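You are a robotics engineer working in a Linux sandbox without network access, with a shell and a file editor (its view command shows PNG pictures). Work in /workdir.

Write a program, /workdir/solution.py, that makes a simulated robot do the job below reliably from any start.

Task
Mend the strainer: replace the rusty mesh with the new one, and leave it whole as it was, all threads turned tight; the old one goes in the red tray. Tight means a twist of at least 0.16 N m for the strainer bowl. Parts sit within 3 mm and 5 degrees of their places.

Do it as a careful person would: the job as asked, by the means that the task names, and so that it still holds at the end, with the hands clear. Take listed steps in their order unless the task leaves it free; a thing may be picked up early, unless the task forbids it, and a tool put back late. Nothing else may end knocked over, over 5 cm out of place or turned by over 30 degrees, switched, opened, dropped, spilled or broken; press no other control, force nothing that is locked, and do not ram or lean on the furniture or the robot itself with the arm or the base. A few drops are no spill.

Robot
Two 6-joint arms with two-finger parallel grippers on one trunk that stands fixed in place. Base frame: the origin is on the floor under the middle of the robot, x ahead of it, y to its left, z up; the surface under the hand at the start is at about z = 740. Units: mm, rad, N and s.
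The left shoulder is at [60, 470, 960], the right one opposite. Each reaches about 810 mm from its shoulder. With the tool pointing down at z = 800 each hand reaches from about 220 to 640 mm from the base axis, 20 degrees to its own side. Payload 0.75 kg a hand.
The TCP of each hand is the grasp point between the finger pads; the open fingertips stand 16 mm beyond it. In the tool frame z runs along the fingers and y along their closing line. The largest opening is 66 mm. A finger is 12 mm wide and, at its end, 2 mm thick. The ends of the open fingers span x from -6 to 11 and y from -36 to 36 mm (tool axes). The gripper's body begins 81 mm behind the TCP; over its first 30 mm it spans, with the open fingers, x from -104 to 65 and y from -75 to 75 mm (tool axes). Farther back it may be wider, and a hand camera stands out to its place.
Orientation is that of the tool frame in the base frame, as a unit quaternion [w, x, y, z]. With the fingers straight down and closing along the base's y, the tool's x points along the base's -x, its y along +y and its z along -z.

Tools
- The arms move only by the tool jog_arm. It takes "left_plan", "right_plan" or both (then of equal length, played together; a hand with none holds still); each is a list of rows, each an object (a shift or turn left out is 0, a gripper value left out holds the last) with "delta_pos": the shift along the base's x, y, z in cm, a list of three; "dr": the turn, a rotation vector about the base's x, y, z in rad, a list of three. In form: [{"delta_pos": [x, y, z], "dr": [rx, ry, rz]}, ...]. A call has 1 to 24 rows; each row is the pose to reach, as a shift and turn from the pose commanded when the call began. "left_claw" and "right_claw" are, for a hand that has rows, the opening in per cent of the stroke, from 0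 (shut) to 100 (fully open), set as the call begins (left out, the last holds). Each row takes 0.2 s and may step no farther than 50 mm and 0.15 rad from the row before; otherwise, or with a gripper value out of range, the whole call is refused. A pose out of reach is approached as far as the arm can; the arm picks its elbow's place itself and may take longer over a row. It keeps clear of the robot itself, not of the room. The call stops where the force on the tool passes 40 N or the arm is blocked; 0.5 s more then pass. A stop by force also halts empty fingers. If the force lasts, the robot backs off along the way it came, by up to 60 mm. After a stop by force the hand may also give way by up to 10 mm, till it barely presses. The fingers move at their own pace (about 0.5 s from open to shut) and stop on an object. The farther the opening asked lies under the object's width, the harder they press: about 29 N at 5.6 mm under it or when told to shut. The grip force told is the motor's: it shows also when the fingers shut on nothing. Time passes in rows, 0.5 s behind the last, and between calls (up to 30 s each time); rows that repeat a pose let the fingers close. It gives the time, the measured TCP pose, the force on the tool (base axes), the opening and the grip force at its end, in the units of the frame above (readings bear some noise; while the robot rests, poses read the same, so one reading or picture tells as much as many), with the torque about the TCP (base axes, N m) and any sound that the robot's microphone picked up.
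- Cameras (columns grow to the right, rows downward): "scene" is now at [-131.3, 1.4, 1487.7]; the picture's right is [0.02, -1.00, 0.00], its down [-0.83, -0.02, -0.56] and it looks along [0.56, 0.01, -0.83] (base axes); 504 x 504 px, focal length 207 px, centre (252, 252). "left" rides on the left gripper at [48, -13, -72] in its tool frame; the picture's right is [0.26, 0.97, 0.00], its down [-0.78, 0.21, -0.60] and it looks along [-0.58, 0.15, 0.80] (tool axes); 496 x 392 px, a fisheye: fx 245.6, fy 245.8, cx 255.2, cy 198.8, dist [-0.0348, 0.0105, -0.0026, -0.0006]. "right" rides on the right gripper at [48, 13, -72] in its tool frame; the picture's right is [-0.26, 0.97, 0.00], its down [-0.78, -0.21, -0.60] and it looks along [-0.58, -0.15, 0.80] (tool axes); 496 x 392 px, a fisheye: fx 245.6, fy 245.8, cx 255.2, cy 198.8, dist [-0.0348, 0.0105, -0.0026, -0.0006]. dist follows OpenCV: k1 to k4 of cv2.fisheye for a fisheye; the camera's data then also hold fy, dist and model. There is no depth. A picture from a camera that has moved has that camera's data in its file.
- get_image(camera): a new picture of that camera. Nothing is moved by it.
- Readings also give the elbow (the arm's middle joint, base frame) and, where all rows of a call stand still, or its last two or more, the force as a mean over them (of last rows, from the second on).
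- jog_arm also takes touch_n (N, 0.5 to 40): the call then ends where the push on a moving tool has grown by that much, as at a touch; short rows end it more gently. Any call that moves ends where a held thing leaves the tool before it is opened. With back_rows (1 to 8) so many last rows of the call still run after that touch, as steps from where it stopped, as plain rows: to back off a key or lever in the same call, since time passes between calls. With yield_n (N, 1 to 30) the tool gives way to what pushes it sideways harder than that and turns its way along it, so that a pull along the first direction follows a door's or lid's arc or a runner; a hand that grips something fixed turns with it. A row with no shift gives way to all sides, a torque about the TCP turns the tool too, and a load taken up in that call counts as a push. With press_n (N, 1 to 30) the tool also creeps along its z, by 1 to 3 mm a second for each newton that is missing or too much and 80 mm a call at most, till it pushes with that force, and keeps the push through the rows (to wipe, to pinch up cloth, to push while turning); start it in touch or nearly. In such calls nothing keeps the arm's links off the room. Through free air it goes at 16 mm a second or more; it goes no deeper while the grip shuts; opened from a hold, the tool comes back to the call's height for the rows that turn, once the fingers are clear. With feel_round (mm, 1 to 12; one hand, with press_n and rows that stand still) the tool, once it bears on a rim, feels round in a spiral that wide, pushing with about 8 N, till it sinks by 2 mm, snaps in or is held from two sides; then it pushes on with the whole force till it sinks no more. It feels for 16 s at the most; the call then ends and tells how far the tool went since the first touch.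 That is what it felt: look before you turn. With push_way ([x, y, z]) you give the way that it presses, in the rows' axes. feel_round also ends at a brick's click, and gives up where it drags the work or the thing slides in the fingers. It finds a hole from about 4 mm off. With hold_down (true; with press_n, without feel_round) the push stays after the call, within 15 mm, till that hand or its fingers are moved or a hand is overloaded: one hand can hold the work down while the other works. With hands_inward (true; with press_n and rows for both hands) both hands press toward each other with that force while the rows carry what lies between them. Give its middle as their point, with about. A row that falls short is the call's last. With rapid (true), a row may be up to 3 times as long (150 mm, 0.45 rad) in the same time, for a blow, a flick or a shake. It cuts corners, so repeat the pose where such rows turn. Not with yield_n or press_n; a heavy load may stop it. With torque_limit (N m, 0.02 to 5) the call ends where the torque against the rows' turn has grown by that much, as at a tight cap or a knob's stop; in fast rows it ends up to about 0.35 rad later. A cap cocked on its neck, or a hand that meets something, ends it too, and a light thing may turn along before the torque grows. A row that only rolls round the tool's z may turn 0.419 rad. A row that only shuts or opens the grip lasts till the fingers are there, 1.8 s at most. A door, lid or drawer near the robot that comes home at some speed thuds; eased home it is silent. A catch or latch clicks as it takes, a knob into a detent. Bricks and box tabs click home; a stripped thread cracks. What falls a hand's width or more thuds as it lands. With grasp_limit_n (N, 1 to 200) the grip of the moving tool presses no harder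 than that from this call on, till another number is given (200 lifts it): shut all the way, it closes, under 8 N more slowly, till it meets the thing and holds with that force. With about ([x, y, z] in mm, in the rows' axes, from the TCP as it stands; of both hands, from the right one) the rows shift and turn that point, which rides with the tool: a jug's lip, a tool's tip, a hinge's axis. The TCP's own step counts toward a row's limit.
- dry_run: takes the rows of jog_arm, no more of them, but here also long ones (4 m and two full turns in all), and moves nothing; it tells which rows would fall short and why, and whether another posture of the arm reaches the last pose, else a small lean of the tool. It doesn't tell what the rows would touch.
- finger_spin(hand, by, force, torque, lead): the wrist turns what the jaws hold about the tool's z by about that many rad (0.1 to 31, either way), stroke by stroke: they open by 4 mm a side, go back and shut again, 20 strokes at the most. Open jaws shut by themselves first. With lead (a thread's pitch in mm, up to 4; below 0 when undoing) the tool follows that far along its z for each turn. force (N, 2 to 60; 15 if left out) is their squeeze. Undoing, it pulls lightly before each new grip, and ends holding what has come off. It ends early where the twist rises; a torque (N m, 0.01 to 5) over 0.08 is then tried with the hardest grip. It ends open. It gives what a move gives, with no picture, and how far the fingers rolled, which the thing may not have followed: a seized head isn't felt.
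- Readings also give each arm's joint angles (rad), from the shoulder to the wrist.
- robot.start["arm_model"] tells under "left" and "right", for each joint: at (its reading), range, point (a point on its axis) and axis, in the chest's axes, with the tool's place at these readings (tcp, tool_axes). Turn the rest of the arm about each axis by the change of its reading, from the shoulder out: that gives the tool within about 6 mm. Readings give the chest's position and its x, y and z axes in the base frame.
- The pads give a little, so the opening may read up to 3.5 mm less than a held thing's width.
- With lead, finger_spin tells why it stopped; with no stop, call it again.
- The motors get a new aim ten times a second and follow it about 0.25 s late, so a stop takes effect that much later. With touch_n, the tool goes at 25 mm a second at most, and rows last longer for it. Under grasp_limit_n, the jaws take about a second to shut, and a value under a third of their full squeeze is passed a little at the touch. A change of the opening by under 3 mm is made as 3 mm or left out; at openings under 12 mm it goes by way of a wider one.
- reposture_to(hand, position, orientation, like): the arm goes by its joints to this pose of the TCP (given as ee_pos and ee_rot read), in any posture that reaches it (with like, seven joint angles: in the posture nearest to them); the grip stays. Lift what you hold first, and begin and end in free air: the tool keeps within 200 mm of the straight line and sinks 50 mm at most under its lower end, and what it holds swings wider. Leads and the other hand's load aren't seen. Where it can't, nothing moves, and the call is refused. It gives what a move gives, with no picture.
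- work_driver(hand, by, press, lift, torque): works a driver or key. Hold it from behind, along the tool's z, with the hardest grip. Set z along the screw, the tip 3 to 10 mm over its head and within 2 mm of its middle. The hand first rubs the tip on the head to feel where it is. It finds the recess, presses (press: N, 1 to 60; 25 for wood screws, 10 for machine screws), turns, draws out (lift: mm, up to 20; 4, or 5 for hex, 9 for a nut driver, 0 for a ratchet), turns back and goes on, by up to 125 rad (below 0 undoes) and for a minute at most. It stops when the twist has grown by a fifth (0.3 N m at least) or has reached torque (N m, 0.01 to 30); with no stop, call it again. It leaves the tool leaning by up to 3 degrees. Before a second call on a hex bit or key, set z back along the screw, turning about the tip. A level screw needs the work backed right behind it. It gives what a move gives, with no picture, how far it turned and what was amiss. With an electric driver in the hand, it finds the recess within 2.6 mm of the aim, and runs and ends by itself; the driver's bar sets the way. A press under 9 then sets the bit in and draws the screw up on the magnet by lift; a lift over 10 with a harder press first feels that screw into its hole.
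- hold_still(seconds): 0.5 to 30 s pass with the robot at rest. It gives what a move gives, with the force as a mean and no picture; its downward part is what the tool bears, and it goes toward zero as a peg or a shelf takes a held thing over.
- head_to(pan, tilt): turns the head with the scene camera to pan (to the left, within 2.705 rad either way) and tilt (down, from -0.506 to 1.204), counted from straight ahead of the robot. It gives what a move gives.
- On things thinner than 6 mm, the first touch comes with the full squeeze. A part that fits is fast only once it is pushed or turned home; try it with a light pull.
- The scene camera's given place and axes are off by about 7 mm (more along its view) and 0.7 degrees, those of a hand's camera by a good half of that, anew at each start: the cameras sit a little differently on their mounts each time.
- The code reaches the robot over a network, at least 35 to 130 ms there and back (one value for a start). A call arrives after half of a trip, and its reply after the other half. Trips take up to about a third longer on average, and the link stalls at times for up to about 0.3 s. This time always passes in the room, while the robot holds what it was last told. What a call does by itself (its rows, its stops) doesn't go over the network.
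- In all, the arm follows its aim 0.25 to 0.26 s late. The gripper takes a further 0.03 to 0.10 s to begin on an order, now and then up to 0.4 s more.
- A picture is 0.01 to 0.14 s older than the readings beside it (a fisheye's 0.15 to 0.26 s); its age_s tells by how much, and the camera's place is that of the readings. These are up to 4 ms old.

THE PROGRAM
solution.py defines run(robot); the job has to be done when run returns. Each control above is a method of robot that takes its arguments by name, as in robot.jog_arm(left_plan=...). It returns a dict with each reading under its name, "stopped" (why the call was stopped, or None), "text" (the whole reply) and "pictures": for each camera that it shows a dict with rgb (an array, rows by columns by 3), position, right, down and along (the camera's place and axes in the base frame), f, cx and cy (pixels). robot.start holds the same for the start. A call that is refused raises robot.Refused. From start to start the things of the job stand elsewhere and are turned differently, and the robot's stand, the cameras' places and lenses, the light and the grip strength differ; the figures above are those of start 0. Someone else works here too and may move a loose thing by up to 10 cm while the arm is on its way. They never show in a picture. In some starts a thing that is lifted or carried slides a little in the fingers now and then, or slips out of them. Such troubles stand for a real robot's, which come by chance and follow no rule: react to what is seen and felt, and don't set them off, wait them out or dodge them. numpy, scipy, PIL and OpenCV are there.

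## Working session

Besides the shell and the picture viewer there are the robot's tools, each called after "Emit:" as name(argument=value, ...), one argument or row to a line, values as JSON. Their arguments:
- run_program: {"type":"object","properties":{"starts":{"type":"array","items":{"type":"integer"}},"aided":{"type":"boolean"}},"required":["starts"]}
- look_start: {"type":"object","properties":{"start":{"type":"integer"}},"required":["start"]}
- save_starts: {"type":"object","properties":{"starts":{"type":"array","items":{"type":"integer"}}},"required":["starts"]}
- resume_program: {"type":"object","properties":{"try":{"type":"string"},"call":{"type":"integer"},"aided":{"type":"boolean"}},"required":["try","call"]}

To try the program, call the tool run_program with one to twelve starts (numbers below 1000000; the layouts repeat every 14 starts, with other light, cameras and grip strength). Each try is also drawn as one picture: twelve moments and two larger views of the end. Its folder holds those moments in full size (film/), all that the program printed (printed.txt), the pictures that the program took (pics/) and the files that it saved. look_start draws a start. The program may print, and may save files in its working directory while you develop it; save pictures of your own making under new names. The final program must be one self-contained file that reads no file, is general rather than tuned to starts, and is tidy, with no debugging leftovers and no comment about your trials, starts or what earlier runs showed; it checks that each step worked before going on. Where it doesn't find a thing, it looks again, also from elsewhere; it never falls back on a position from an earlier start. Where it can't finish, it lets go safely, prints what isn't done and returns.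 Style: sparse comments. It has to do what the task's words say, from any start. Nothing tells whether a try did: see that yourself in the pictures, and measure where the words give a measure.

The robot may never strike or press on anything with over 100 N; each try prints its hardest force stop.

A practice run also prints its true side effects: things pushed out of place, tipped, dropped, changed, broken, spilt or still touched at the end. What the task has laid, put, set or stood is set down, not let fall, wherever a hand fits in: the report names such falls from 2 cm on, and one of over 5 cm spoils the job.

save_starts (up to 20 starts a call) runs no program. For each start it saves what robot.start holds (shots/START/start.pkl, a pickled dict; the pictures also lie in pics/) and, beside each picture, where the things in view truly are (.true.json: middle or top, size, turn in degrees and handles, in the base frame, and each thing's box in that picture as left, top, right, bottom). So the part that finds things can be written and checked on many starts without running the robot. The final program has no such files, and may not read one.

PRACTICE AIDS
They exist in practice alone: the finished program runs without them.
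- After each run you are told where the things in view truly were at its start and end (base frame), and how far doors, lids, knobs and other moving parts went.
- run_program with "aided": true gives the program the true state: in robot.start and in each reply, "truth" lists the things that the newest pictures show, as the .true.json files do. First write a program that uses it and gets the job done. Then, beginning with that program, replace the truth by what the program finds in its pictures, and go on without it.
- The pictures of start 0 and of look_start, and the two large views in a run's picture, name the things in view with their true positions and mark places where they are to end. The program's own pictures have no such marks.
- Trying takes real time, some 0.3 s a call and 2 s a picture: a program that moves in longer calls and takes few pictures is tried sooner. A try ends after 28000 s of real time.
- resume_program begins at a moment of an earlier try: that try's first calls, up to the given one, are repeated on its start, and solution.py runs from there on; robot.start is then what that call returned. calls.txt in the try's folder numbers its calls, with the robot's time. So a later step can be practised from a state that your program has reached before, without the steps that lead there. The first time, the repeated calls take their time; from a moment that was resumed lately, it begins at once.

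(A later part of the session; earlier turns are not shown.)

```bash
cd /workdir && ls; ls tools 2>/dev/null; ls runs/065_start475/pics | head -10; ls runs/065_start475/pics | wc -l; grep -n "def " src/70_job.py
```

```text
__pycache__
build.sh
keep
old
pics
runs
sets
shots
solution.py
src
start0
tools
aimerr.py
cand2.py
cands.py
covfit.py
covfit2.py
covset.py
dims.py
dims2.py
dims3.py
dl.py
drift.py
feat.py
fing.py
fit0.py
gripoff.py
kin.py
lib.py
lint.py
mkset.py
mont.py
n.sh
off.py
p.sh
plan.py
plan2.py
plan3.py
plant.py
plot.py
reheld.py
rescore.py
retest.py
s1.py
s2.py
servo2.py
srv.py
srv2.py
sub.py
t1.py
t2.py
t3.py
t4.py
t5.py
top.py
ts.py
v1.py
v2.py
v3.py
v4.py
v5.py
v6.py
v7.py
w1.py
000_left.json
000_left.png
000_right.json
000_right.png
000_scene.json
000_scene.png
005_scene.json
005_scene.png
009_left.json
009_left.png
222
11:    def __init__(self, robot):
15:    def see_both(self, view):
22:    def count_as_on(self, part):
29:    def count_turn(self, by):
33:    def foot_height(self):
36:    def lift_clear(self, part):
46:    def steady(self, part):
50:        def worth(G):
72:    def let_up(self):
78:    def unsnap(self):
93:    def comes_free(self):
103:    def take_off(self, part, later=()):
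119:    def remove(self, part):
124:    def grip_bowl(self, roll):
128:        def centred(view):
142:    def reach_for_bowl(self):
145:        def grip(T):
152:    def leave_bowl(self):
158:    def undo_stroke(self, gently):
179:    def unscrew(self):
190:    def remove_bowl(self):
195:    def in_tray(self, part):
198:    def tray_floor(self):
201:    def discard(self):
219:    def take_up(self, part, later=()):
224:    def hold_over(self, height, tolerance):
228:        def goal(view=None):
236:    def lower_onto(self, part):
258:    def put_on(self, part):
270:    def press_home(self, part):
285:    def fit(self, part):
298:    def screw_stroke(self):
316:    def fit_bowl(self):
329:    def finish(self):
340:    def free_hands(self):
360:    def lies_seated(self, part):
370:    def recover(self):
385:    def attempt(self, name, step):
396:    def give_up(self):
404:    def steps(self):
420:def run(robot):
```

```bash
cd /workdir && cat src/70_job.py
```

```text
# ---------------------------------------------------------------- the job

THREAD = 6 * math.pi
ROLL = 2.8
STIFF, TIGHT = 0.42, 0.5


class Job(Handler):
    def __init__(self, robot):
        super().__init__(robot)
        self.screwed = THREAD

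    def see_both(self, view):
        """Measure the held part and the head in one picture."""
        part = self.right.held
        self.see_held(self.right, view)
        self.see_head(view, [] if part in self.stack else [(part.shape, part.T)])
        note("rel", part.name, (inverse(self.H) @ part.T)[:3, 3])

    def count_as_on(self, part):
        """Note that the part now rests loosely on the head."""
        self.stack.append(part)
        part.level = part.loose
        if part is self.bowl:
            self.screwed = 0.0

    def count_turn(self, by):
        self.screwed = max(0.0, self.screwed + by)
        self.bowl.level = np.interp(self.screwed, [0, THREAD], [self.bowl.loose, self.bowl.seat])

    def foot_height(self):
        return apply(inverse(self.H) @ self.right.tool, self.right.grasp[:3, 3])[2]

    def lift_clear(self, part):
        """Draw the held part straight up along the head's axis."""
        arm = self.right
        for height in (part.entry + 4, part.clear + 15):
            if self.foot_height() < height - 3:
                rel = inverse(self.H) @ arm.tool @ arm.grasp
                G = shifted(arm.tool, self.H[:3, :3] @ (height * Z - apply(rel, part.hold * Z) + part.hold * Z))
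                arm.move(arm.in_reach(G), step=8, free=False)
                note("lifted", height - self.foot_height())

    def steady(self, part):
        """Hold the head down by a corner of its plate with the left hand, well away from the part."""
        arm, above = self.left, apply(self.H, (part.level + part.hold + 90) * Z)

        def worth(G):
            gap = np.linalg.norm(apply(G, HAND) - above, axis=1).min()
            return min(1, 2 * arm.comfort(G), self.clearance(G, fingers(0)[4:]) / 10) * min(gap, 140)

        poses = [hand_pose(corner, arm.outward(corner) + swing, tilt) @ pose(R=turn(roll * Z))
                 for corner in apply(grounded(self.H), rectangle(71, 46, PLATE))
                 for swing in (0, 0.4, -0.4, 0.8, -0.8, 1.2, -1.2) for tilt in (0.45, 0.6, 0.75, 0.3)
                 for roll in (1.6, -1.6, 2.6, -2.6)]
        poses = [G for G in sorted(poses, key=worth, reverse=True)[:20] if worth(G) > 50 and self.way(arm, G)]
        if not poses:
            raise Trouble("the left hand cannot get at the strainer's plate")
        note("steady", worth(poses[0]), apply(inverse(grounded(self.H)) @ poses[0], TIP), math.acos(-poses[0][2, 2]))
        arm.grip(0)
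        self.travel(arm, shifted(poses[0], 15 * Z))
        self.steadied = True
        arm.move(shifted(poses[0], -3 * Z), step=4, free=False)
        for force in (5, 10, 15):
            arm.push(-force * Z)
            note("bear", arm.miss(poses[0], TIP))
        if abs(arm.miss(poses[0], TIP)[2]) > 9:
            raise Trouble("the left hand missed the strainer's plate")

    def let_up(self):
        if self.steadied:
            self.rest(self.right)
            self.rest(self.left)
            self.steadied = False

    def unsnap(self):
        """Pull at a snapped part harder and harder; False if it holds, or brings the head up with it."""
        arm, start = self.right, self.foot_height()
        heavy, give = (21, 5) if self.steadied else (15, 1.5)
        self.link.sounds = ""
        for force in np.arange(3.5, 34, 2.5):
            arm.push(force * Z)
            risen = self.foot_height() - start
            note("pull", force, risen)
            if "pop" in self.link.sounds or force < heavy and risen > 5:
                return True
            if force > heavy and risen > give:
                break
        return False

    def comes_free(self):
        """Lift a loose part a little, and a little more; False if it stays down."""
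        G, start = self.right.tool, self.foot_height()
        for height in (8, 12, 16):
            self.right.move(shifted(G, height * Z), step=3, free=False)
            note("pull", height, self.foot_height() - start)
            if self.foot_height() > start + 5:
                return True
        return False

    def take_off(self, part, later=()):
        arm = self.right
        if part.stuck:
            self.steady(part)
        self.see_both(self.pick_upright(arm, part, [*self.head_places(part), *later]))
        if not (self.unsnap() if part.snaps else self.comes_free()):
            arm.push(-2 * Z)
            part.stuck = part.snaps
            if part is self.bowl:
                self.count_turn(1.0)
            raise Trouble(f"the {part.name} does not come off")
        self.stack.remove(part)
        self.see_both(arm.look())
        self.lift_clear(part)
        self.let_up()

    def remove(self, part):
        if part in self.stack:
            self.take_off(part)
            self.park(self.right)

    def grip_bowl(self, roll):
        """Turn the open hand to this roll, centre it on the bowl and shut it."""
        arm = self.right

        def centred(view):
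            R = aligned(arm.tool, -Z)[:3, :3]
            return arm.in_reach(pose(apply(self.see_head(view), (SEAT + 60) * Z), R))

        arm.grip(STROKE)
        arm.roll(roll - arm.q[5])
        for _ in range(4):
            G = self.align(arm, centred, 1.5, np.zeros(3), tries=6, upward=7)
            if arm.close_on(self.bowl.width) and flat(arm.miss(G)) < 3.5:
                return
            arm.grip(STROKE)
        self.head_lost = True
        raise Trouble("the fingers missed the bowl")

    def reach_for_bowl(self):
        arm = self.right

        def grip(T):
            point = apply(T, 60 * Z)
            return arm.in_reach(pose(point, attitude(arm.outward(point))))

        self.hover(arm, self.bowl, grip)
        arm.move(grip(self.bowl.T))

    def leave_bowl(self):
        self.right.relax()
        self.right.grip(STROKE)
        self.right.roll(-self.right.q[5])
        self.rise(self.right, 75)

    def undo_stroke(self, gently):
        """Turn the bowl back by one stroke; gives the turn, or 0 if the bowl resists.

        Once loose it is held lightly, since a hard grip makes the head walk over the table.
        """
        arm = self.right
        self.grip_bowl(ROLL)
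        before = arm.q[5]
        try:
            if gently and arm.roll(-0.45, 0.05) > STIFF:
                return 0.0
            note("squeeze", self.link.readings["right_finger_force"], arm.width)
            arm.grip(0, squeeze=8)
            note("squeeze", self.link.readings["right_finger_force"], arm.width)
            arm.roll(-ROLL - arm.q[5], 0.3, torque_limit=STIFF)
        except Stopped:
            return 0.0
        finally:
            self.count_turn(arm.q[5] - before)
        return before - arm.q[5]

    def unscrew(self):
        self.reach_for_bowl()
        needed, done = self.screwed + 3, 0.0
        while done < needed:
            turned = self.undo_stroke(gently=not done)
            note("stroke", turned, self.link.readings["right_moment"][2])
            if not turned:
                break
            done += turned
        self.leave_bowl()

    def remove_bowl(self):
        if self.bowl in self.stack and self.screwed > 0:
            self.unscrew()
        self.remove(self.bowl)

    def in_tray(self, part):
        return part in self.loose_parts() and in_rectangle(part.middle, self.tray.T, 55, 45)

    def tray_floor(self):
        return at_height(self.tray.T[:3, 3], TABLE + 4)

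    def discard(self):
        arm, part = self.right, self.old
        if self.in_tray(part):
            return
        (self.take_off if part in self.stack else self.take_up)(part, [self.tray_floor()])
        for _ in range(3):
            place, swing = self.choose(arm, [self.tray_floor()], -10)
            self.travel(arm, self.holding_at(arm, place + 50 * Z, swing=swing))
            view = arm.look()
            if self.sees_tray(view, [(part.shape, self.see_held(arm, view))]):
                break
            self.tray.T = self.scan(self.tray)[1]
        else:
            raise Trouble("the tray is not where it seems to be")
        self.set_down(arm, self.tray_floor(), swing)
        if not self.in_tray(part):
            raise Trouble("the rusty mesh is not in the tray")

    def take_up(self, part, later=()):
        self.make_handy(part)
        self.pick_upright(self.right, part, later or self.head_places(part))
        self.rise(self.right, 30)

    def hold_over(self, height, tolerance):
        """Bring the held part's foot onto the head's axis at this height."""
        arm = self.right

        def goal(view=None):
            if view:
                self.see_both(view)
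            return self.holding_at(arm, apply(self.H, height * Z), self.H[:3, 2])

        arm.move(goal())
        self.align(arm, goal, tolerance, arm.grasp[:3, 3])

    def lower_onto(self, part):
        """Lower the held part in stages, circling wider and wider where it sticks; True once it is down."""
        arm = self.right
        stages = {max(height, part.loose - 3) for height in (part.entry - 6, part.entry - 15, 0)}
        for stage in sorted(stages, reverse=True):
            rel = inverse(self.H) @ arm.tool @ arm.grasp
            guided = rel[2, 3] < part.entry
            step = at_height(-apply(rel, guided * part.hold * Z), stage - rel[2, 3])
            goal = shifted(arm.tool, self.H[:3, :3] @ step)
            for radius in (0, 2, 3.5) if guided else (0, 2, 3.5, 5):
                circle = [shifted(goal, radius * heading(k * math.pi / 5)) for k in range(11 if radius else 0)]
                arm.move(*circle, goal, step=6, free=False)
                note("work", stage, radius, self.foot_height())
                if self.foot_height() < max(stage + 3, part.loose + (4.5 if part.snaps else 2)):
                    break
            if self.foot_height() > max(stage + 3, part.loose + 4.5):
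                return False
            self.see_both(arm.look())
            if self.foot_height() > max(stage, part.loose) + 7:
                return False
        return True

    def put_on(self, part):
        arm = self.right
        self.take_up(part)
        self.travel(arm, self.holding_at(arm, apply(self.H, (part.clear + 20) * Z)))
        self.hold_over(part.clear + 12, 2.5)
        for _ in range(3):
            self.hold_over(part.entry + 5, 1.3)
            if self.lower_onto(part):
                return self.count_as_on(part)
            self.see_both(arm.look())
        raise Trouble(f"the {part.name} does not go on")

    def press_home(self, part):
        """Press the gripped part harder and harder until it snaps in; else try it with a light pull."""
        arm = self.right
        self.link.sounds = ""
        for force in np.arange(5, 31, 2.5):
            arm.push(-force * Z)
            note("press", force, self.foot_height())
            if "snap" in self.link.sounds:
                return
        home = self.foot_height()
        arm.push(4 * Z)
        if self.foot_height() > home + 2.5:
            arm.push(-2 * Z)
            raise Trouble(f"the {part.name} does not snap in")

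    def fit(self, part):
        arm = self.right
        if part not in self.stack:
            self.put_on(part)
        elif part.snaps:
            self.pick_upright(arm, part, self.head_places(part))
        if part.snaps:
            self.press_home(part)
            part.level = part.seat
        if arm.held:
            self.release(arm)
        self.check_stack(arm.look())

    def screw_stroke(self):
        """Turn the bowl on by one stroke, the slower the nearer the thread's end; gives the twist if tight, else 0."""
        arm, twist, firm = self.right, 0.0, 0.0
        self.grip_bowl(-ROLL)
        arm.push(-3 * Z)
        if self.screwed + 2 * ROLL < THREAD - 1.5:
            arm.grip(0, squeeze=10)
        while arm.q[5] < ROLL - (0 if twist > 0.15 else 0.1):
            before = arm.q[5]
            step = 0.03 if twist > 0.15 else 0.12 if self.screwed > THREAD - 1.8 else 0.9
            twist = arm.roll(min(step, ROLL + 0.05 - before), 0.3)
            self.count_turn(arm.q[5] - before)
            firm = firm + step if twist > 0.15 else 0.0
            note("screw", self.screwed, twist)
            if twist > TIGHT or firm > 0.8 and twist > 0.25:
                return twist
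        return 0.0

    def fit_bowl(self):
        if self.bowl not in self.stack:
            self.fit(self.bowl)
        self.reach_for_bowl()
        twist = 0.0
        while not twist and self.screwed < THREAD + 14:
            twist = self.screw_stroke()
        self.leave_bowl()
        if not twist or self.screwed < THREAD - 3:
            self.remove_bowl()
            raise Trouble("the bowl did not take the thread")
        print(f"The bowl is tight at {twist:.2f} N m.")

    def finish(self):
        self.locate_head()
        if self.stack != [self.new, self.keeper, self.bowl, self.cover]:
            raise Trouble("the strainer is not whole")
        view = self.look_down(self.old.middle, 50, 110)
        if not self.sees_tray(view, [(TUBE, self.see_part(view, self.old))]):
            self.tray.T = self.scan(self.tray)[1]
        self.discard()
        for arm in self.arms:
            self.rest(arm)

    def free_hands(self):
        """Leave both hands empty and up, with what they held set down."""
        for arm in self.arms:
            part = arm.held
            if part and arm.width < 5:
                part.T, part.lost, arm.held = arm.tool @ arm.grasp, True, None
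            elif part in self.stack:
                self.release(arm)
            elif part:
                if not arm.holds:
                    arm.count_as_slid()
                if flat(arm.tool[:3, 3] - self.H[:3, 3]) < 50:
                    self.lift_clear(part)
                self.let_up()
                self.park(arm)
            if apply(arm.tool, TIP)[2] < TABLE + 200:
                arm.grip(STROKE)
                self.rise(arm, TABLE + 200 - apply(arm.tool, TIP)[2])
            self.let_up()

    def lies_seated(self, part):
        """Whether a part that was lost near the head has dropped onto its seat."""
        if part.T is None or flat(part.middle - self.H[:3, 3]) > 200:
            return False
        view = self.look_down(self.H[:3, 3], 70, 190)
        T = self.see_head(view, [(part.shape, self.H @ pose(part.loose * Z))]) @ pose(part.loose * Z)
        fit = track(view, part, T, 3, lean=0.03)
        note("seated", fit.p - T[:3, 3], fit.score, fit.weakest)
        return fit.weakest > 0.62 and np.linalg.norm(fit.p - T[:3, 3]) < 8

    def recover(self):
        """Free the hands and find again whatever has moved."""
        self.free_hands()
        if not self.surveyed:
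            self.survey()
        if self.head_lost:
            self.locate_head()
        for part in self.parts:
            if part.lost and part not in self.stack:
                if self.lies_seated(part):
                    self.count_as_on(part)
                else:
                    self.locate(part)
            part.lost = False

    def attempt(self, name, step):
        for retry in range(6):
            try:
                if retry:
                    self.recover()
                step()
                return True
            except Trouble as trouble:
                print(f"While {name}: {trouble}.")
        return False

    def give_up(self):
        try:
            self.free_hands()
            for arm in self.arms:
                self.rest(arm)
        except Trouble as trouble:
            print(f"While letting go: {trouble}.")

    def steps(self):
        return [("finding the strainer", self.survey),
                ("sighting it with the left hand", lambda: self.calibrate(self.left)),
                ("sighting it with the right hand", lambda: self.calibrate(self.right)),
                ("fetching the new mesh", lambda: self.make_handy(self.new)),
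                ("taking off the cover", lambda: self.remove(self.cover)),
                ("taking off the bowl", self.remove_bowl),
                ("taking off the keeper", lambda: self.remove(self.keeper)),
                ("putting the rusty mesh in the tray", self.discard),
                ("putting on the new mesh", lambda: self.fit(self.new)),
                ("pressing on the keeper", lambda: self.fit(self.keeper)),
                ("screwing on the bowl", self.fit_bowl),
                ("pressing on the cover", lambda: self.fit(self.cover)),
                ("checking the work", self.finish)]


def run(robot):
    job = Job(robot)
    steps = job.steps()
    for k, (name, step) in enumerate(steps):
        if not job.attempt(name, step):
            job.give_up()
            print("Not done:", "; ".join(name for name, _ in steps[k:]) + ".")
            return
    print("The strainer is mended.")
```

```bash
cd /workdir && cat tools/v6.py; sed -n 270,345p runs/065_start475/calls.txt | awk '{printf "%s:%s:%s  ", $1,$2,substr($4,1,3)}'; echo; ls runs/065_start475/pics/*.png | xargs -n1 basename | tr '\n' ' '
```

```text
import sys,glob,cv2,numpy as np
run,a,b=sys.argv[1],int(sys.argv[2]),int(sys.argv[3])
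calls=[l.split() for l in open(f'/workdir/runs/{run}/calls.txt')]
gets=[int(c[0]) for c in calls if c[3]=='get_image']
pics=sorted(p for p in glob.glob(f'/workdir/runs/{run}/pics/*.png') if '/000_' not in p)
assert len(gets)==len(pics),(len(gets),len(pics))
ims=[]
for g,p in zip(gets,pics):
    if a<=g<=b:
        im=cv2.resize(cv2.imread(p),(496,392)); cv2.putText(im,str(g),(5,20),0,.7,(0,255,255),2); ims.append(im)
while len(ims)%3: ims.append(ims[0]*0)
cv2.imwrite('/tmp/v.png',np.vstack([np.hstack(ims[k:k+3]) for k in range(0,len(ims),3)]))
print(' '.join(f"{c[0]}:{c[1]}{'*'*(c[3]=='get_image')}" for c in calls if a<=int(c[0])<=b))
270:426.8:jog  271:426.9:get  272:428.7:jog  273:428.8:get  274:430.0:jog  275:431.2:jog  276:433.9:jog  277:434.0:get  278:435.4:jog  279:437.5:jog  280:437.6:get  281:439.8:jog  282:439.9:get  283:442.7:jog  284:443.8:jog  285:446.0:jog  286:446.1:get  287:448.1:jog  288:448.2:get  289:449.1:jog  290:450.9:jog  291:452.1:jog  292:453.1:jog  293:454.3:jog  294:455.5:jog  295:456.8:jog  296:458.0:jog  297:459.2:jog  298:460.4:jog  299:461.2:jog  300:462.5:jog  301:466.1:jog  302:466.2:get  303:467.8:jog  304:467.9:get  305:468.9:jog  306:470.1:jog  307:471.3:jog  308:472.3:jog  309:473.5:jog  310:474.7:jog  311:476.1:jog  312:477.4:jog  313:478.6:jog  314:479.9:jog  315:480.7:jog  316:482.6:jog  317:486.2:jog  318:486.3:get  319:487.9:jog  320:488.0:get  321:489.0:jog  322:490.2:jog  323:491.4:jog  324:492.4:jog  325:493.7:jog  326:494.9:jog  327:496.1:jog  328:497.3:jog  329:498.5:jog  330:499.8:jog  331:500.6:jog  332:501.6:jog  333:505.2:jog  334:505.4:get  335:506.9:jog  336:507.0:get  337:508.6:jog  338:508.7:get  339:509.7:jog  340:511.4:jog  341:512.7:jog  342:513.9:jog  343:514.7:jog  344:515.5:jog  345:516.4:jog  
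000_left.png 000_right.png 000_scene.png 005_scene.png 009_left.png 011_left.png 014_left.png 016_left.png 022_right.png 024_right.png 027_right.png 029_right.png 035_left.png 039_left.png 045_right.png 047_right.png 049_right.png 053_right.png 055_right.png 061_right.png 071_right.png 074_right.png 079_right.png 081_right.png 091_right.png 094_right.png 096_right.png 104_right.png 113_right.png 125_right.png 128_right.png 130_right.png 133_right.png 136_right.png 140_right.png 149_right.png 152_right.png 155_right.png 157_right.png 160_right.png 170_right.png 172_right.png 181_right.png 184_right.png 187_right.png 189_right.png 192_right.png 195_right.png 200_right.png 202_right.png 210_right.png 214_right.png 216_right.png 218_right.png 221_right.png 226_right.png 228_right.png 230_right.png 232_right.png 234_right.png 238_right.png 242_right.png 247_right.png 250_right.png 253_right.png 257_right.png 259_right.png 262_right.png 267_right.png 269_right.png 271_right.png 273_right.png 275_right.png 277_right.png 279_right.png 281_right.png 291_right.png 294_right.png 296_right.png 298_right.png 301_right.png 306_right.png 308_right.png 310_right.png 312_right.png 316_right.png 319_right.png 321_right.png 326_right.png 328_right.png 343_right.png 345_right.png 359_right.png 361_right.png 376_right.png 378_right.png 380_right.png 415_right.png 417_right.png 421_right.png 425_right.png 427_right.png 429_right.png 431_right.png 433_right.png 437_right.png 439_right.png 442_right.png 448_right.png 451_right.png 454_right.png 
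```

```bash
cd /workdir && python3 tools/v6.py 065_start475 244 280
```

```text
244:390.5* 245:392.0 246:393.2 247:394.4 248:395.6 249:396.9 250:397.7 251:398.9 252:401.1 253:401.2* 254:403.0 255:405.8 256:405.9* 257:407.7 258:407.9* 259:410.7 260:410.8* 261:411.8 262:413.0 263:413.2* 264:416.4 265:419.9 266:421.5 267:421.6* 268:423.4 269:423.5* 270:426.8 271:426.9* 272:428.7 273:428.8* 274:430.0 275:431.2 276:433.9 277:434.0* 278:435.4 279:437.5 280:437.6*
```

View /tmp/v.png

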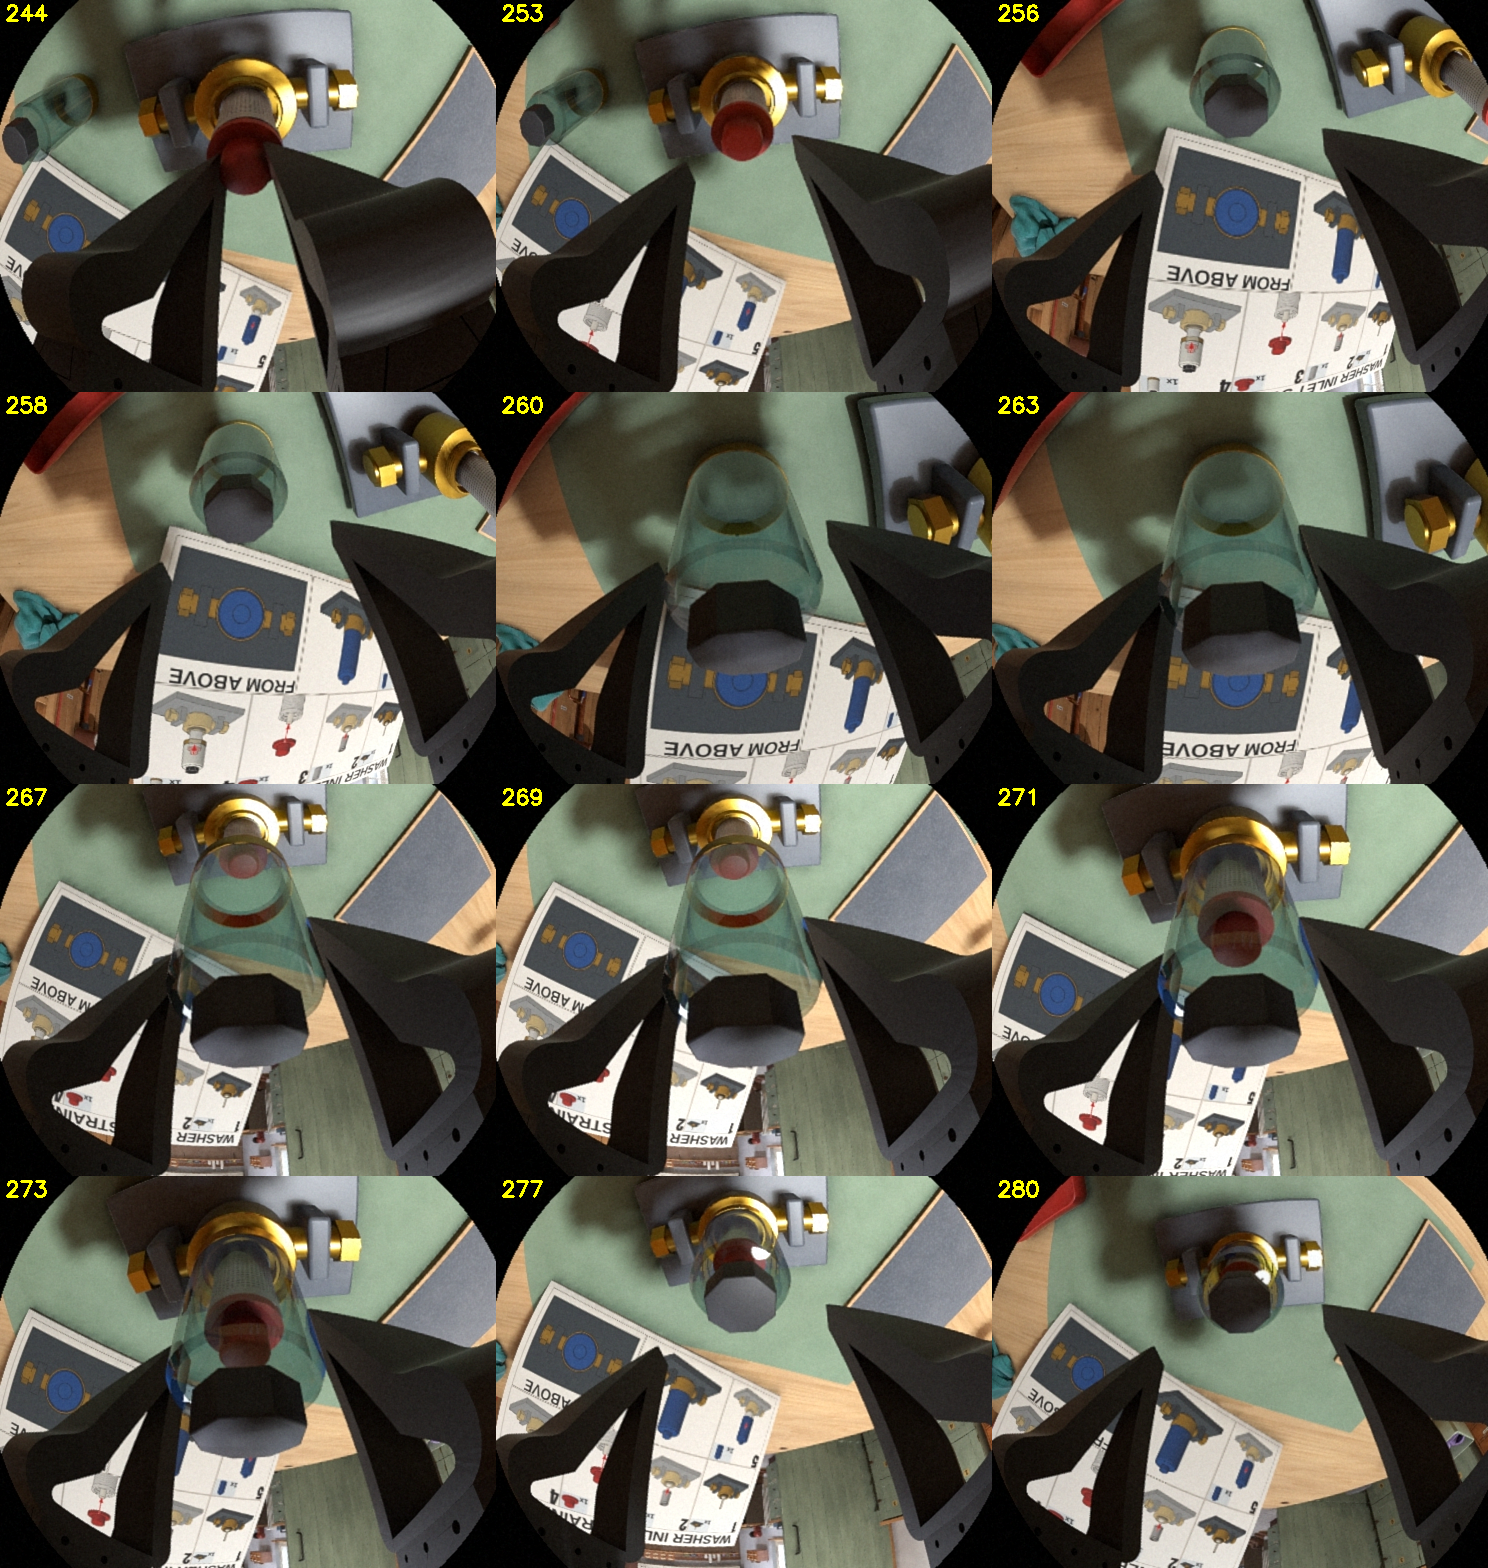

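Emit:
run_program(
  starts=[480,481,482,483,484,485,486,487,488,489,490,491],
)

```text
start 480: the program ran to its end; ended at 579 s after 409 calls; force stops 0; side effects: none; picture: runs/066_start480/film.png
truly, at the start (base frame, mm): strainer head middle [382.0, -98.0, 799.0], turned -92.0 degrees; new mesh middle [252.0, 197.0, 774.0], turned 95.0 degrees; strainer cover middle [382.0, -98.0, 856.0], turned -92.0 degrees; scrap top [266.0, -345.0, 744.0], turned -82.0 degrees; strainer board middle [291.0, 231.0, 744.0], turned -72.0 degrees; leaflet middle [648.0, 69.0, 873.0], turned -109.0 degrees; red tray middle [266.0, -345.0, 755.0], turned -82.0 degrees
truly, at the end (base frame, mm): strainer head middle [382.0, -100.0, 799.0], turned -93.0 degrees; new mesh middle [383.0, -99.0, 824.0], turned 81.0 degrees; strainer cover middle [382.0, -100.0, 856.0], turned -91.0 degrees; rusty mesh middle [269.0, -346.0, 770.0], turned -108.0 degrees; scrap top [266.0, -345.0, 744.0], turned -82.0 degrees; red tray middle [266.0, -345.0, 755.0], turned -82.0 degrees; strainer board middle [291.0, 231.0, 744.0], turned -72.0 degrees; purple towel middle [511.0, 518.0, 768.0], its own corners [[477.0, 557.0, 775.0], [449.0, 487.0, 803.0], [600.0, 462.0, 786.0], [602.0, 582.0, 757.0]], 19% lying open; green linen box middle [510.0, 520.0, 775.0], turned -90.0 degrees; banded pack of pillowcases middle [278.0, -786.0, 967.0], turned 179.0 degrees; banded pack of pillowcases middle [278.0, -786.0, 932.0], turned -178.0 degrees; banded pack of pillowcases middle [277.0, -786.0, 897.0], turned -178.0 degrees; teal t-shirt middle [690.0, -513.0, 770.0], its own corners (two of the hem, then the upper outer ends) [[636.0, -529.0, 741.0], [648.0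, -467.0, 741.0], [672.0, -417.0, 741.0], [735.0, -531.0, 741.0]], the middle of its top edge [678.0, -462.0, 773.0], 21% lying open
The bowl is tight at 0.62 N m.
The strainer is mended.

start 481: the program ran to its end; ended at 611 s after 411 calls; force stops 0; side effects: none; picture: runs/066_start481/film.png
truly, at the start (base frame, mm): strainer head middle [359.0, -150.0, 799.0], turned -45.0 degrees; new mesh middle [373.0, 214.0, 774.0], turned 71.0 degrees; strainer cover middle [359.0, -150.0, 856.0], turned -45.0 degrees; scrap top [403.0, -370.0, 744.0], turned -100.0 degrees; red tray middle [403.0, -370.0, 755.0], turned -100.0 degrees; strainer board middle [462.0, 190.0, 744.0], turned -80.0 degrees
truly, at the end (base frame, mm): strainer head middle [358.0, -153.0, 799.0], turned -46.0 degrees; new mesh middle [358.0, -153.0, 824.0], turned 53.0 degrees; strainer cover middle [358.0, -153.0, 856.0], turned -44.0 degrees; rusty mesh middle [403.0, -372.0, 770.0], turned -76.0 degrees; scrap top [403.0, -370.0, 744.0], turned -100.0 degrees; red tray middle [403.0, -370.0, 755.0], turned -100.0 degrees; strainer board middle [462.0, 190.0, 744.0], turned -80.0 degrees; purple towel middle [611.0, 468.0, 768.0], its own corners [[577.0, 507.0, 775.0], [549.0, 437.0, 803.0], [700.0, 412.0, 786.0], [702.0, 532.0, 757.0]], 19% lying open; green linen box middle [610.0, 470.0, 775.0], turned -90.0 degrees
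The bowl is tight at 0.51 N m.
The strainer is mended.

start 482: the program ran to its end; ended at 672 s after 475 calls; force stops 0; side effects: none; picture: runs/066_start482/film.png
truly, at the start (base frame, mm): strainer head middle [438.0, -94.0, 799.0], turned -123.0 degrees; new mesh middle [432.0, 219.0, 774.0], turned -54.0 degrees; strainer cover middle [438.0, -94.0, 856.0], turned -123.0 degrees; scrap top [307.0, -319.0, 744.0], turned -92.0 degrees; strainer board middle [479.0, 244.0, 744.0], turned -88.0 degrees; red tray middle [307.0, -319.0, 755.0], turned -92.0 degrees; leaflet middle [750.0, 11.0, 873.0], turned -93.0 degrees
truly, at the end (base frame, mm): strainer head middle [435.0, -96.0, 799.0], turned -122.0 degrees; new mesh middle [436.0, -95.0, 824.0], turned -91.0 degrees; strainer cover middle [435.0, -96.0, 856.0], turned -125.0 degrees; rusty mesh middle [305.0, -319.0, 770.0], turned -136.0 degrees; scrap top [307.0, -319.0, 744.0], turned -92.0 degrees; red tray middle [307.0, -319.0, 755.0], turned -92.0 degrees; strainer board middle [479.0, 244.0, 744.0], turned -88.0 degrees; purple towel middle [611.0, 519.0, 768.0], its own corners [[577.0, 558.0, 775.0], [549.0, 487.0, 803.0], [700.0, 463.0, 786.0], [702.0, 583.0, 757.0]], 19% lying open; green linen box middle [610.0, 520.0, 775.0], turned -90.0 degrees; banded pack of pillowcases middle [378.0, -786.0, 967.0], turned 179.0 degrees; banded pack of pillowcases middle [378.0, -786.0, 932.0], turned -178.0 degrees; banded pack of pillowcases middle [378.0, -786.0, 897.0], turned -178.0 degrees
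While taking off the keeper: the keeper does not come off.
The bowl is tight at 0.64 N m.
The strainer is mended.

start 483: the program ran to its end; ended at 614 s after 432 calls; force stops 0; side effects: none; picture: runs/066_start483/film.png
truly, at the start (base frame, mm): strainer head middle [493.0, -66.0, 799.0], turned -149.0 degrees; new mesh middle [424.0, 264.0, 774.0], turned -14.0 degrees; strainer cover middle [493.0, -66.0, 856.0], turned -149.0 degrees; scrap top [384.0, -363.0, 744.0], turned -111.0 degrees; strainer board middle [476.0, 253.0, 744.0], turned -75.0 degrees; red tray middle [384.0, -363.0, 755.0], turned -111.0 degrees
truly, at the end (base frame, mm): strainer head middle [484.0, -67.0, 799.0], turned -145.0 degrees; new mesh middle [484.0, -67.0, 824.0], turned -55.0 degrees; strainer cover middle [484.0, -67.0, 856.0], turned -148.0 degrees; rusty mesh middle [386.0, -362.0, 770.0], turned -171.0 degrees; scrap top [384.0, -363.0, 744.0], turned -111.0 degrees; red tray middle [384.0, -363.0, 755.0], turned -111.0 degrees; strainer board middle [476.0, 253.0, 744.0], turned -75.0 degrees; purple towel middle [611.0, 518.0, 768.0], its own corners [[577.0, 557.0, 775.0], [549.0, 487.0, 803.0], [700.0, 462.0, 786.0], [702.0, 582.0, 757.0]], 19% lying open; green linen box middle [610.0, 520.0, 775.0], turned -90.0 degrees; banded pack of pillowcases middle [378.0, -786.0, 967.0], turned 179.0 degrees; banded pack of pillowcases middle [378.0, -786.0, 932.0], turned -178.0 degrees; banded pack of pillowcases middle [377.0, -786.0, 897.0], turned -178.0 degrees
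The bowl is tight at 0.51 N m.
The strainer is mended.

start 484: the program ran to its end; ended at 601 s after 437 calls; force stops 0; side effects: none; picture: runs/066_start484/film.png
truly, at the start (base frame, mm): strainer head middle [377.0, -51.0, 799.0], turned -38.0 degrees; new mesh middle [413.0, 267.0, 774.0], turned 146.0 degrees; strainer cover middle [377.0, -51.0, 856.0], turned -38.0 degrees; scrap top [385.0, -307.0, 744.0], turned -100.0 degrees; red tray middle [385.0, -307.0, 755.0], turned -100.0 degrees; strainer board middle [440.0, 258.0, 744.0], turned -69.0 degrees
truly, at the end (base frame, mm): strainer head middle [378.0, -51.0, 799.0], turned -38.0 degrees; new mesh middle [378.0, -52.0, 824.0], turned 176.0 degrees; strainer cover middle [378.0, -51.0, 856.0], turned -39.0 degrees; rusty mesh middle [383.0, -306.0, 770.0], turned -54.0 degrees; scrap top [385.0, -307.0, 744.0], turned -100.0 degrees; red tray middle [385.0, -307.0, 755.0], turned -100.0 degrees; strainer board middle [440.0, 258.0, 744.0], turned -69.0 degrees; purple towel middle [611.0, 518.0, 768.0], its own corners [[577.0, 557.0, 775.0], [549.0, 487.0, 803.0], [700.0, 462.0, 786.0], [702.0, 582.0, 757.0]], 19% lying open; green linen box middle [610.0, 520.0, 775.0], turned -90.0 degrees; banded pack of pillowcases middle [378.0, -786.0, 967.0], turned 179.0 degrees; banded pack of pillowcases middle [378.0, -786.0, 932.0], turned -178.0 degrees; banded pack of pillowcases middle [377.0, -786.0, 897.0], turned -178.0 degrees
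The bowl is tight at 0.62 N m.
The strainer is mended.

start 485: the program ran to its end; ended at 649 s after 439 calls; force stops 0; side effects: none; picture: runs/066_start485/film.png
truly, at the start (base frame, mm): strainer head middle [443.0, -48.0, 799.0], turned -118.0 degrees; new mesh middle [411.0, 213.0, 774.0], turned 141.0 degrees; strainer cover middle [443.0, -48.0, 856.0], turned -118.0 degrees; scrap top [453.0, -400.0, 744.0], turned -103.0 degrees; strainer board middle [524.0, 196.0, 744.0], turned -91.0 degrees; red tray middle [453.0, -400.0, 755.0], turned -103.0 degrees
truly, at the end (base frame, mm): strainer head middle [443.0, -52.0, 799.0], turned -121.0 degrees; new mesh middle [444.0, -52.0, 824.0], turned 103.0 degrees; strainer cover middle [443.0, -52.0, 856.0], turned -119.0 degrees; rusty mesh middle [451.0, -400.0, 770.0], turned -156.0 degrees; scrap top [453.0, -400.0, 744.0], turned -103.0 degrees; red tray middle [453.0, -400.0, 755.0], turned -103.0 degrees; strainer board middle [524.0, 196.0, 744.0], turned -91.0 degrees; purple towel middle [661.0, 468.0, 768.0], its own corners [[627.0, 507.0, 775.0], [599.0, 437.0, 803.0], [750.0, 412.0, 786.0], [752.0, 532.0, 757.0]], 19% lying open; green linen box middle [660.0, 470.0, 775.0], turned -90.0 degrees
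The bowl is tight at 0.59 N m.
The strainer is mended.

start 486: the program ran to its end; ended at 645 s after 456 calls; force stops 0; side effects: none; picture: runs/066_start486/film.png
truly, at the start (base frame, mm): strainer head middle [370.0, -12.0, 799.0], turned -114.0 degrees; new mesh middle [373.0, 277.0, 774.0], turned 6.0 degrees; strainer cover middle [370.0, -12.0, 856.0], turned -114.0 degrees; scrap top [419.0, -372.0, 744.0], turned -61.0 degrees; strainer board middle [396.0, 234.0, 744.0], turned -101.0 degrees; red tray middle [419.0, -372.0, 755.0], turned -61.0 degrees
truly, at the end (base frame, mm): strainer head middle [371.0, -16.0, 799.0], turned -115.0 degrees; new mesh middle [371.0, -15.0, 824.0], turned 32.0 degrees; strainer cover middle [371.0, -16.0, 856.0], turned -115.0 degrees; rusty mesh middle [420.0, -373.0, 770.0], turned -155.0 degrees; scrap top [419.0, -372.0, 744.0], turned -61.0 degrees; red tray middle [419.0, -372.0, 755.0], turned -61.0 degrees; strainer board middle [396.0, 234.0, 744.0], turned -101.0 degrees; purple towel middle [611.0, 519.0, 768.0], its own corners [[577.0, 558.0, 775.0], [549.0, 487.0, 803.0], [700.0, 463.0, 786.0], [702.0, 583.0, 757.0]], 19% lying open; green linen box middle [610.0, 520.0, 775.0], turned -90.0 degrees; banded pack of pillowcases middle [378.0, -786.0, 967.0], turned 179.0 degrees; banded pack of pillowcases middle [378.0, -786.0, 932.0], turned -178.0 degrees; banded pack of pillowcases middle [378.0, -786.0, 897.0], turned -178.0 degrees
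While taking off the keeper: the keeper does not come off.
The bowl is tight at 0.66 N m.
The strainer is mended.

start 487: the program ran to its end; ended at 653 s after 438 calls; force stops 0; side effects: none; picture: runs/066_start487/film.png
truly, at the start (base frame, mm): strainer head middle [391.0, -60.0, 799.0], turned -116.0 degrees; new mesh middle [356.0, 167.0, 774.0], turned 12.0 degrees; strainer cover middle [391.0, -60.0, 856.0], turned -116.0 degrees; scrap top [290.0, -352.0, 744.0], turned -94.0 degrees; strainer board middle [346.0, 236.0, 744.0], turned -82.0 degrees; red tray middle [290.0, -352.0, 755.0], turned -94.0 degrees
truly, at the end (base frame, mm): strainer head middle [391.0, -62.0, 799.0], turned -117.0 degrees; new mesh middle [392.0, -62.0, 824.0], turned 8.0 degrees; strainer cover middle [391.0, -62.0, 856.0], turned -118.0 degrees; rusty mesh middle [290.0, -352.0, 770.0], turned -142.0 degrees; scrap top [290.0, -352.0, 744.0], turned -94.0 degrees; red tray middle [290.0, -352.0, 755.0], turned -94.0 degrees; strainer board middle [346.0, 236.0, 744.0], turned -82.0 degrees; purple towel middle [561.0, 519.0, 768.0], its own corners [[527.0, 558.0, 775.0], [499.0, 487.0, 803.0], [650.0, 463.0, 786.0], [652.0, 583.0, 757.0]], 19% lying open; green linen box middle [560.0, 520.0, 775.0], turned -90.0 degrees; banded pack of pillowcases middle [328.0, -786.0, 967.0], turned 179.0 degrees; banded pack of pillowcases middle [328.0, -786.0, 932.0], turned -178.0 degrees; banded pack of pillowcases middle [328.0, -786.0, 897.0], turned -178.0 degrees
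While pressing on the keeper: the keeper is not where it was.
The bowl is tight at 0.56 N m.
The strainer is mended.

start 488: the program ran to its end; ended at 563 s after 402 calls; force stops 0; side effects: none; picture: runs/066_start488/film.png
truly, at the start (base frame, mm): strainer head middle [305.0, -24.0, 799.0], turned -96.0 degrees; new mesh middle [263.0, 169.0, 774.0], turned 140.0 degrees; strainer cover middle [305.0, -24.0, 856.0], turned -96.0 degrees; scrap top [317.0, -357.0, 744.0], turned -52.0 degrees; strainer board middle [363.0, 238.0, 744.0], turned -88.0 degrees; red tray middle [317.0, -357.0, 755.0], turned -52.0 degrees; leaflet middle [650.0, 7.0, 873.0], turned -84.0 degrees; teal t-shirt middle [690.0, -513.0, 770.0], its own corners (two of the hem, then the upper outer ends) [[636.0, -529.0, 741.0], [648.0, -467.0, 741.0], [672.0, -417.0, 741.0], [735.0, -531.0, 741.0]], the middle of its top edge [678.0, -462.0, 773.0], 21% lying open
truly, at the end (base frame, mm): strainer head middle [305.0, -24.0, 799.0], turned -97.0 degrees; new mesh middle [305.0, -24.0, 824.0], turned 131.0 degrees; strainer cover middle [305.0, -24.0, 856.0], turned -95.0 degrees; rusty mesh middle [317.0, -355.0, 770.0], turned -133.0 degrees; scrap top [317.0, -357.0, 744.0], turned -52.0 degrees; red tray middle [317.0, -357.0, 755.0], turned -52.0 degrees; strainer board middle [363.0, 238.0, 744.0], turned -88.0 degrees; purple towel middle [511.0, 518.0, 768.0], its own corners [[477.0, 557.0, 775.0], [449.0, 487.0, 803.0], [600.0, 462.0, 786.0], [602.0, 582.0, 757.0]], 19% lying open; green linen box middle [510.0, 520.0, 775.0], turned -90.0 degrees; banded pack of pillowcases middle [278.0, -786.0, 967.0], turned 179.0 degrees; teal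 t-shirt middle [690.0, -513.0, 770.0], its own corners (two of the hem, then the upper outer ends) [[636.0, -529.0, 741.0], [648.0, -467.0, 741.0], [672.0, -417.0, 741.0], [735.0, -531.0, 741.0]], the middle of its top edge [678.0, -462.0, 773.0], 21% lying open; banded pack of pillowcases middle [278.0, -786.0, 932.0], turned -178.0 degrees; banded pack of pillowcases middle [277.0, -786.0, 897.0], turned -178.0 degrees
The bowl is tight at 0.59 N m.
The strainer is mended.

start 489: the program ran to its end; ended at 547 s after 387 calls; force stops 0; side effects: none; picture: runs/066_start489/film.png
truly, at the start (base frame, mm): strainer head middle [499.0, -131.0, 799.0], turned -59.0 degrees; new mesh middle [403.0, 60.0, 774.0], turned -58.0 degrees; strainer cover middle [499.0, -131.0, 856.0], turned -59.0 degrees; scrap top [468.0, -418.0, 744.0], turned -59.0 degrees; strainer board middle [457.0, 138.0, 744.0], turned -92.0 degrees; red tray middle [468.0, -418.0, 755.0], turned -59.0 degrees
truly, at the end (base frame, mm): strainer head middle [498.0, -132.0, 799.0], turned -59.0 degrees; new mesh middle [499.0, -131.0, 824.0], turned -77.0 degrees; strainer cover middle [498.0, -132.0, 856.0], turned -59.0 degrees; rusty mesh middle [469.0, -420.0, 770.0], turned -94.0 degrees; scrap top [468.0, -418.0, 744.0], turned -59.0 degrees; red tray middle [468.0, -418.0, 755.0], turned -59.0 degrees; strainer board middle [457.0, 138.0, 744.0], turned -92.0 degrees; purple towel middle [661.0, 418.0, 768.0], its own corners [[627.0, 457.0, 775.0], [599.0, 387.0, 803.0], [750.0, 362.0, 786.0], [752.0, 482.0, 757.0]], 19% lying open; green linen box middle [660.0, 420.0, 775.0], turned -90.0 degrees
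The bowl is tight at 0.57 N m.
The strainer is mended.

start 490: the program ran to its end; ended at 622 s after 439 calls; force stops 0; side effects: none; picture: runs/066_start490/film.png
truly, at the start (base frame, mm): strainer head middle [438.0, -96.0, 799.0], turned -75.0 degrees; new mesh middle [422.0, 277.0, 774.0], turned 112.0 degrees; strainer cover middle [438.0, -96.0, 856.0], turned -75.0 degrees; scrap top [426.0, -339.0, 744.0], turned -69.0 degrees; strainer board middle [460.0, 267.0, 744.0], turned -100.0 degrees; red tray middle [426.0, -339.0, 755.0], turned -69.0 degrees
truly, at the end (base frame, mm): strainer head middle [440.0, -94.0, 799.0], turned -74.0 degrees; new mesh middle [441.0, -94.0, 824.0], turned 66.0 degrees; strainer cover middle [440.0, -94.0, 856.0], turned -75.0 degrees; rusty mesh middle [428.0, -340.0, 770.0], turned -100.0 degrees; scrap top [426.0, -339.0, 744.0], turned -69.0 degrees; red tray middle [426.0, -339.0, 755.0], turned -69.0 degrees; strainer board middle [460.0, 267.0, 744.0], turned -100.0 degrees; purple towel middle [661.0, 518.0, 768.0], its own corners [[627.0, 557.0, 775.0], [599.0, 487.0, 803.0], [750.0, 462.0, 786.0], [752.0, 582.0, 757.0]], 19% lying open; green linen box middle [660.0, 520.0, 775.0], turned -90.0 degrees; banded pack of pillowcases middle [428.0, -786.0, 967.0], turned 179.0 degrees; banded pack of pillowcases middle [428.0, -786.0, 932.0], turned -178.0 degrees; banded pack of pillowcases middle [427.0, -786.0, 897.0], turned -178.0 degrees
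The bowl is tight at 0.63 N m.
The strainer is mended.

start 491: the program ran to its end; ended at 614 s after 429 calls; force stops 0; side effects: none; picture: runs/066_start491/film.png
truly, at the start (base frame, mm): strainer head middle [497.0, -147.0, 799.0], turned -165.0 degrees; new mesh middle [519.0, 122.0, 774.0], turned 180.0 degrees; strainer cover middle [497.0, -147.0, 856.0], turned -165.0 degrees; scrap top [419.0, -397.0, 744.0], turned -71.0 degrees; strainer board middle [500.0, 189.0, 744.0], turned -89.0 degrees; red tray middle [419.0, -397.0, 755.0], turned -71.0 degrees
truly, at the end (base frame, mm): strainer head middle [496.0, -147.0, 799.0], turned -165.0 degrees; new mesh middle [496.0, -147.0, 824.0], turned 152.0 degrees; strainer cover middle [496.0, -147.0, 856.0], turned -165.0 degrees; rusty mesh middle [421.0, -399.0, 770.0], turned 172.0 degrees; scrap top [420.0, -397.0, 744.0], turned -71.0 degrees; red tray middle [420.0, -397.0, 755.0], turned -71.0 degrees; strainer board middle [500.0, 189.0, 744.0], turned -89.0 degrees; purple towel middle [661.0, 469.0, 768.0], its own corners [[627.0, 508.0, 775.0], [599.0, 437.0, 803.0], [750.0, 413.0, 786.0], [752.0, 533.0, 757.0]], 19% lying open; green linen box middle [660.0, 470.0, 775.0], turned -90.0 degrees
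The bowl is tight at 0.72 N m.
The strainer is mended.
```

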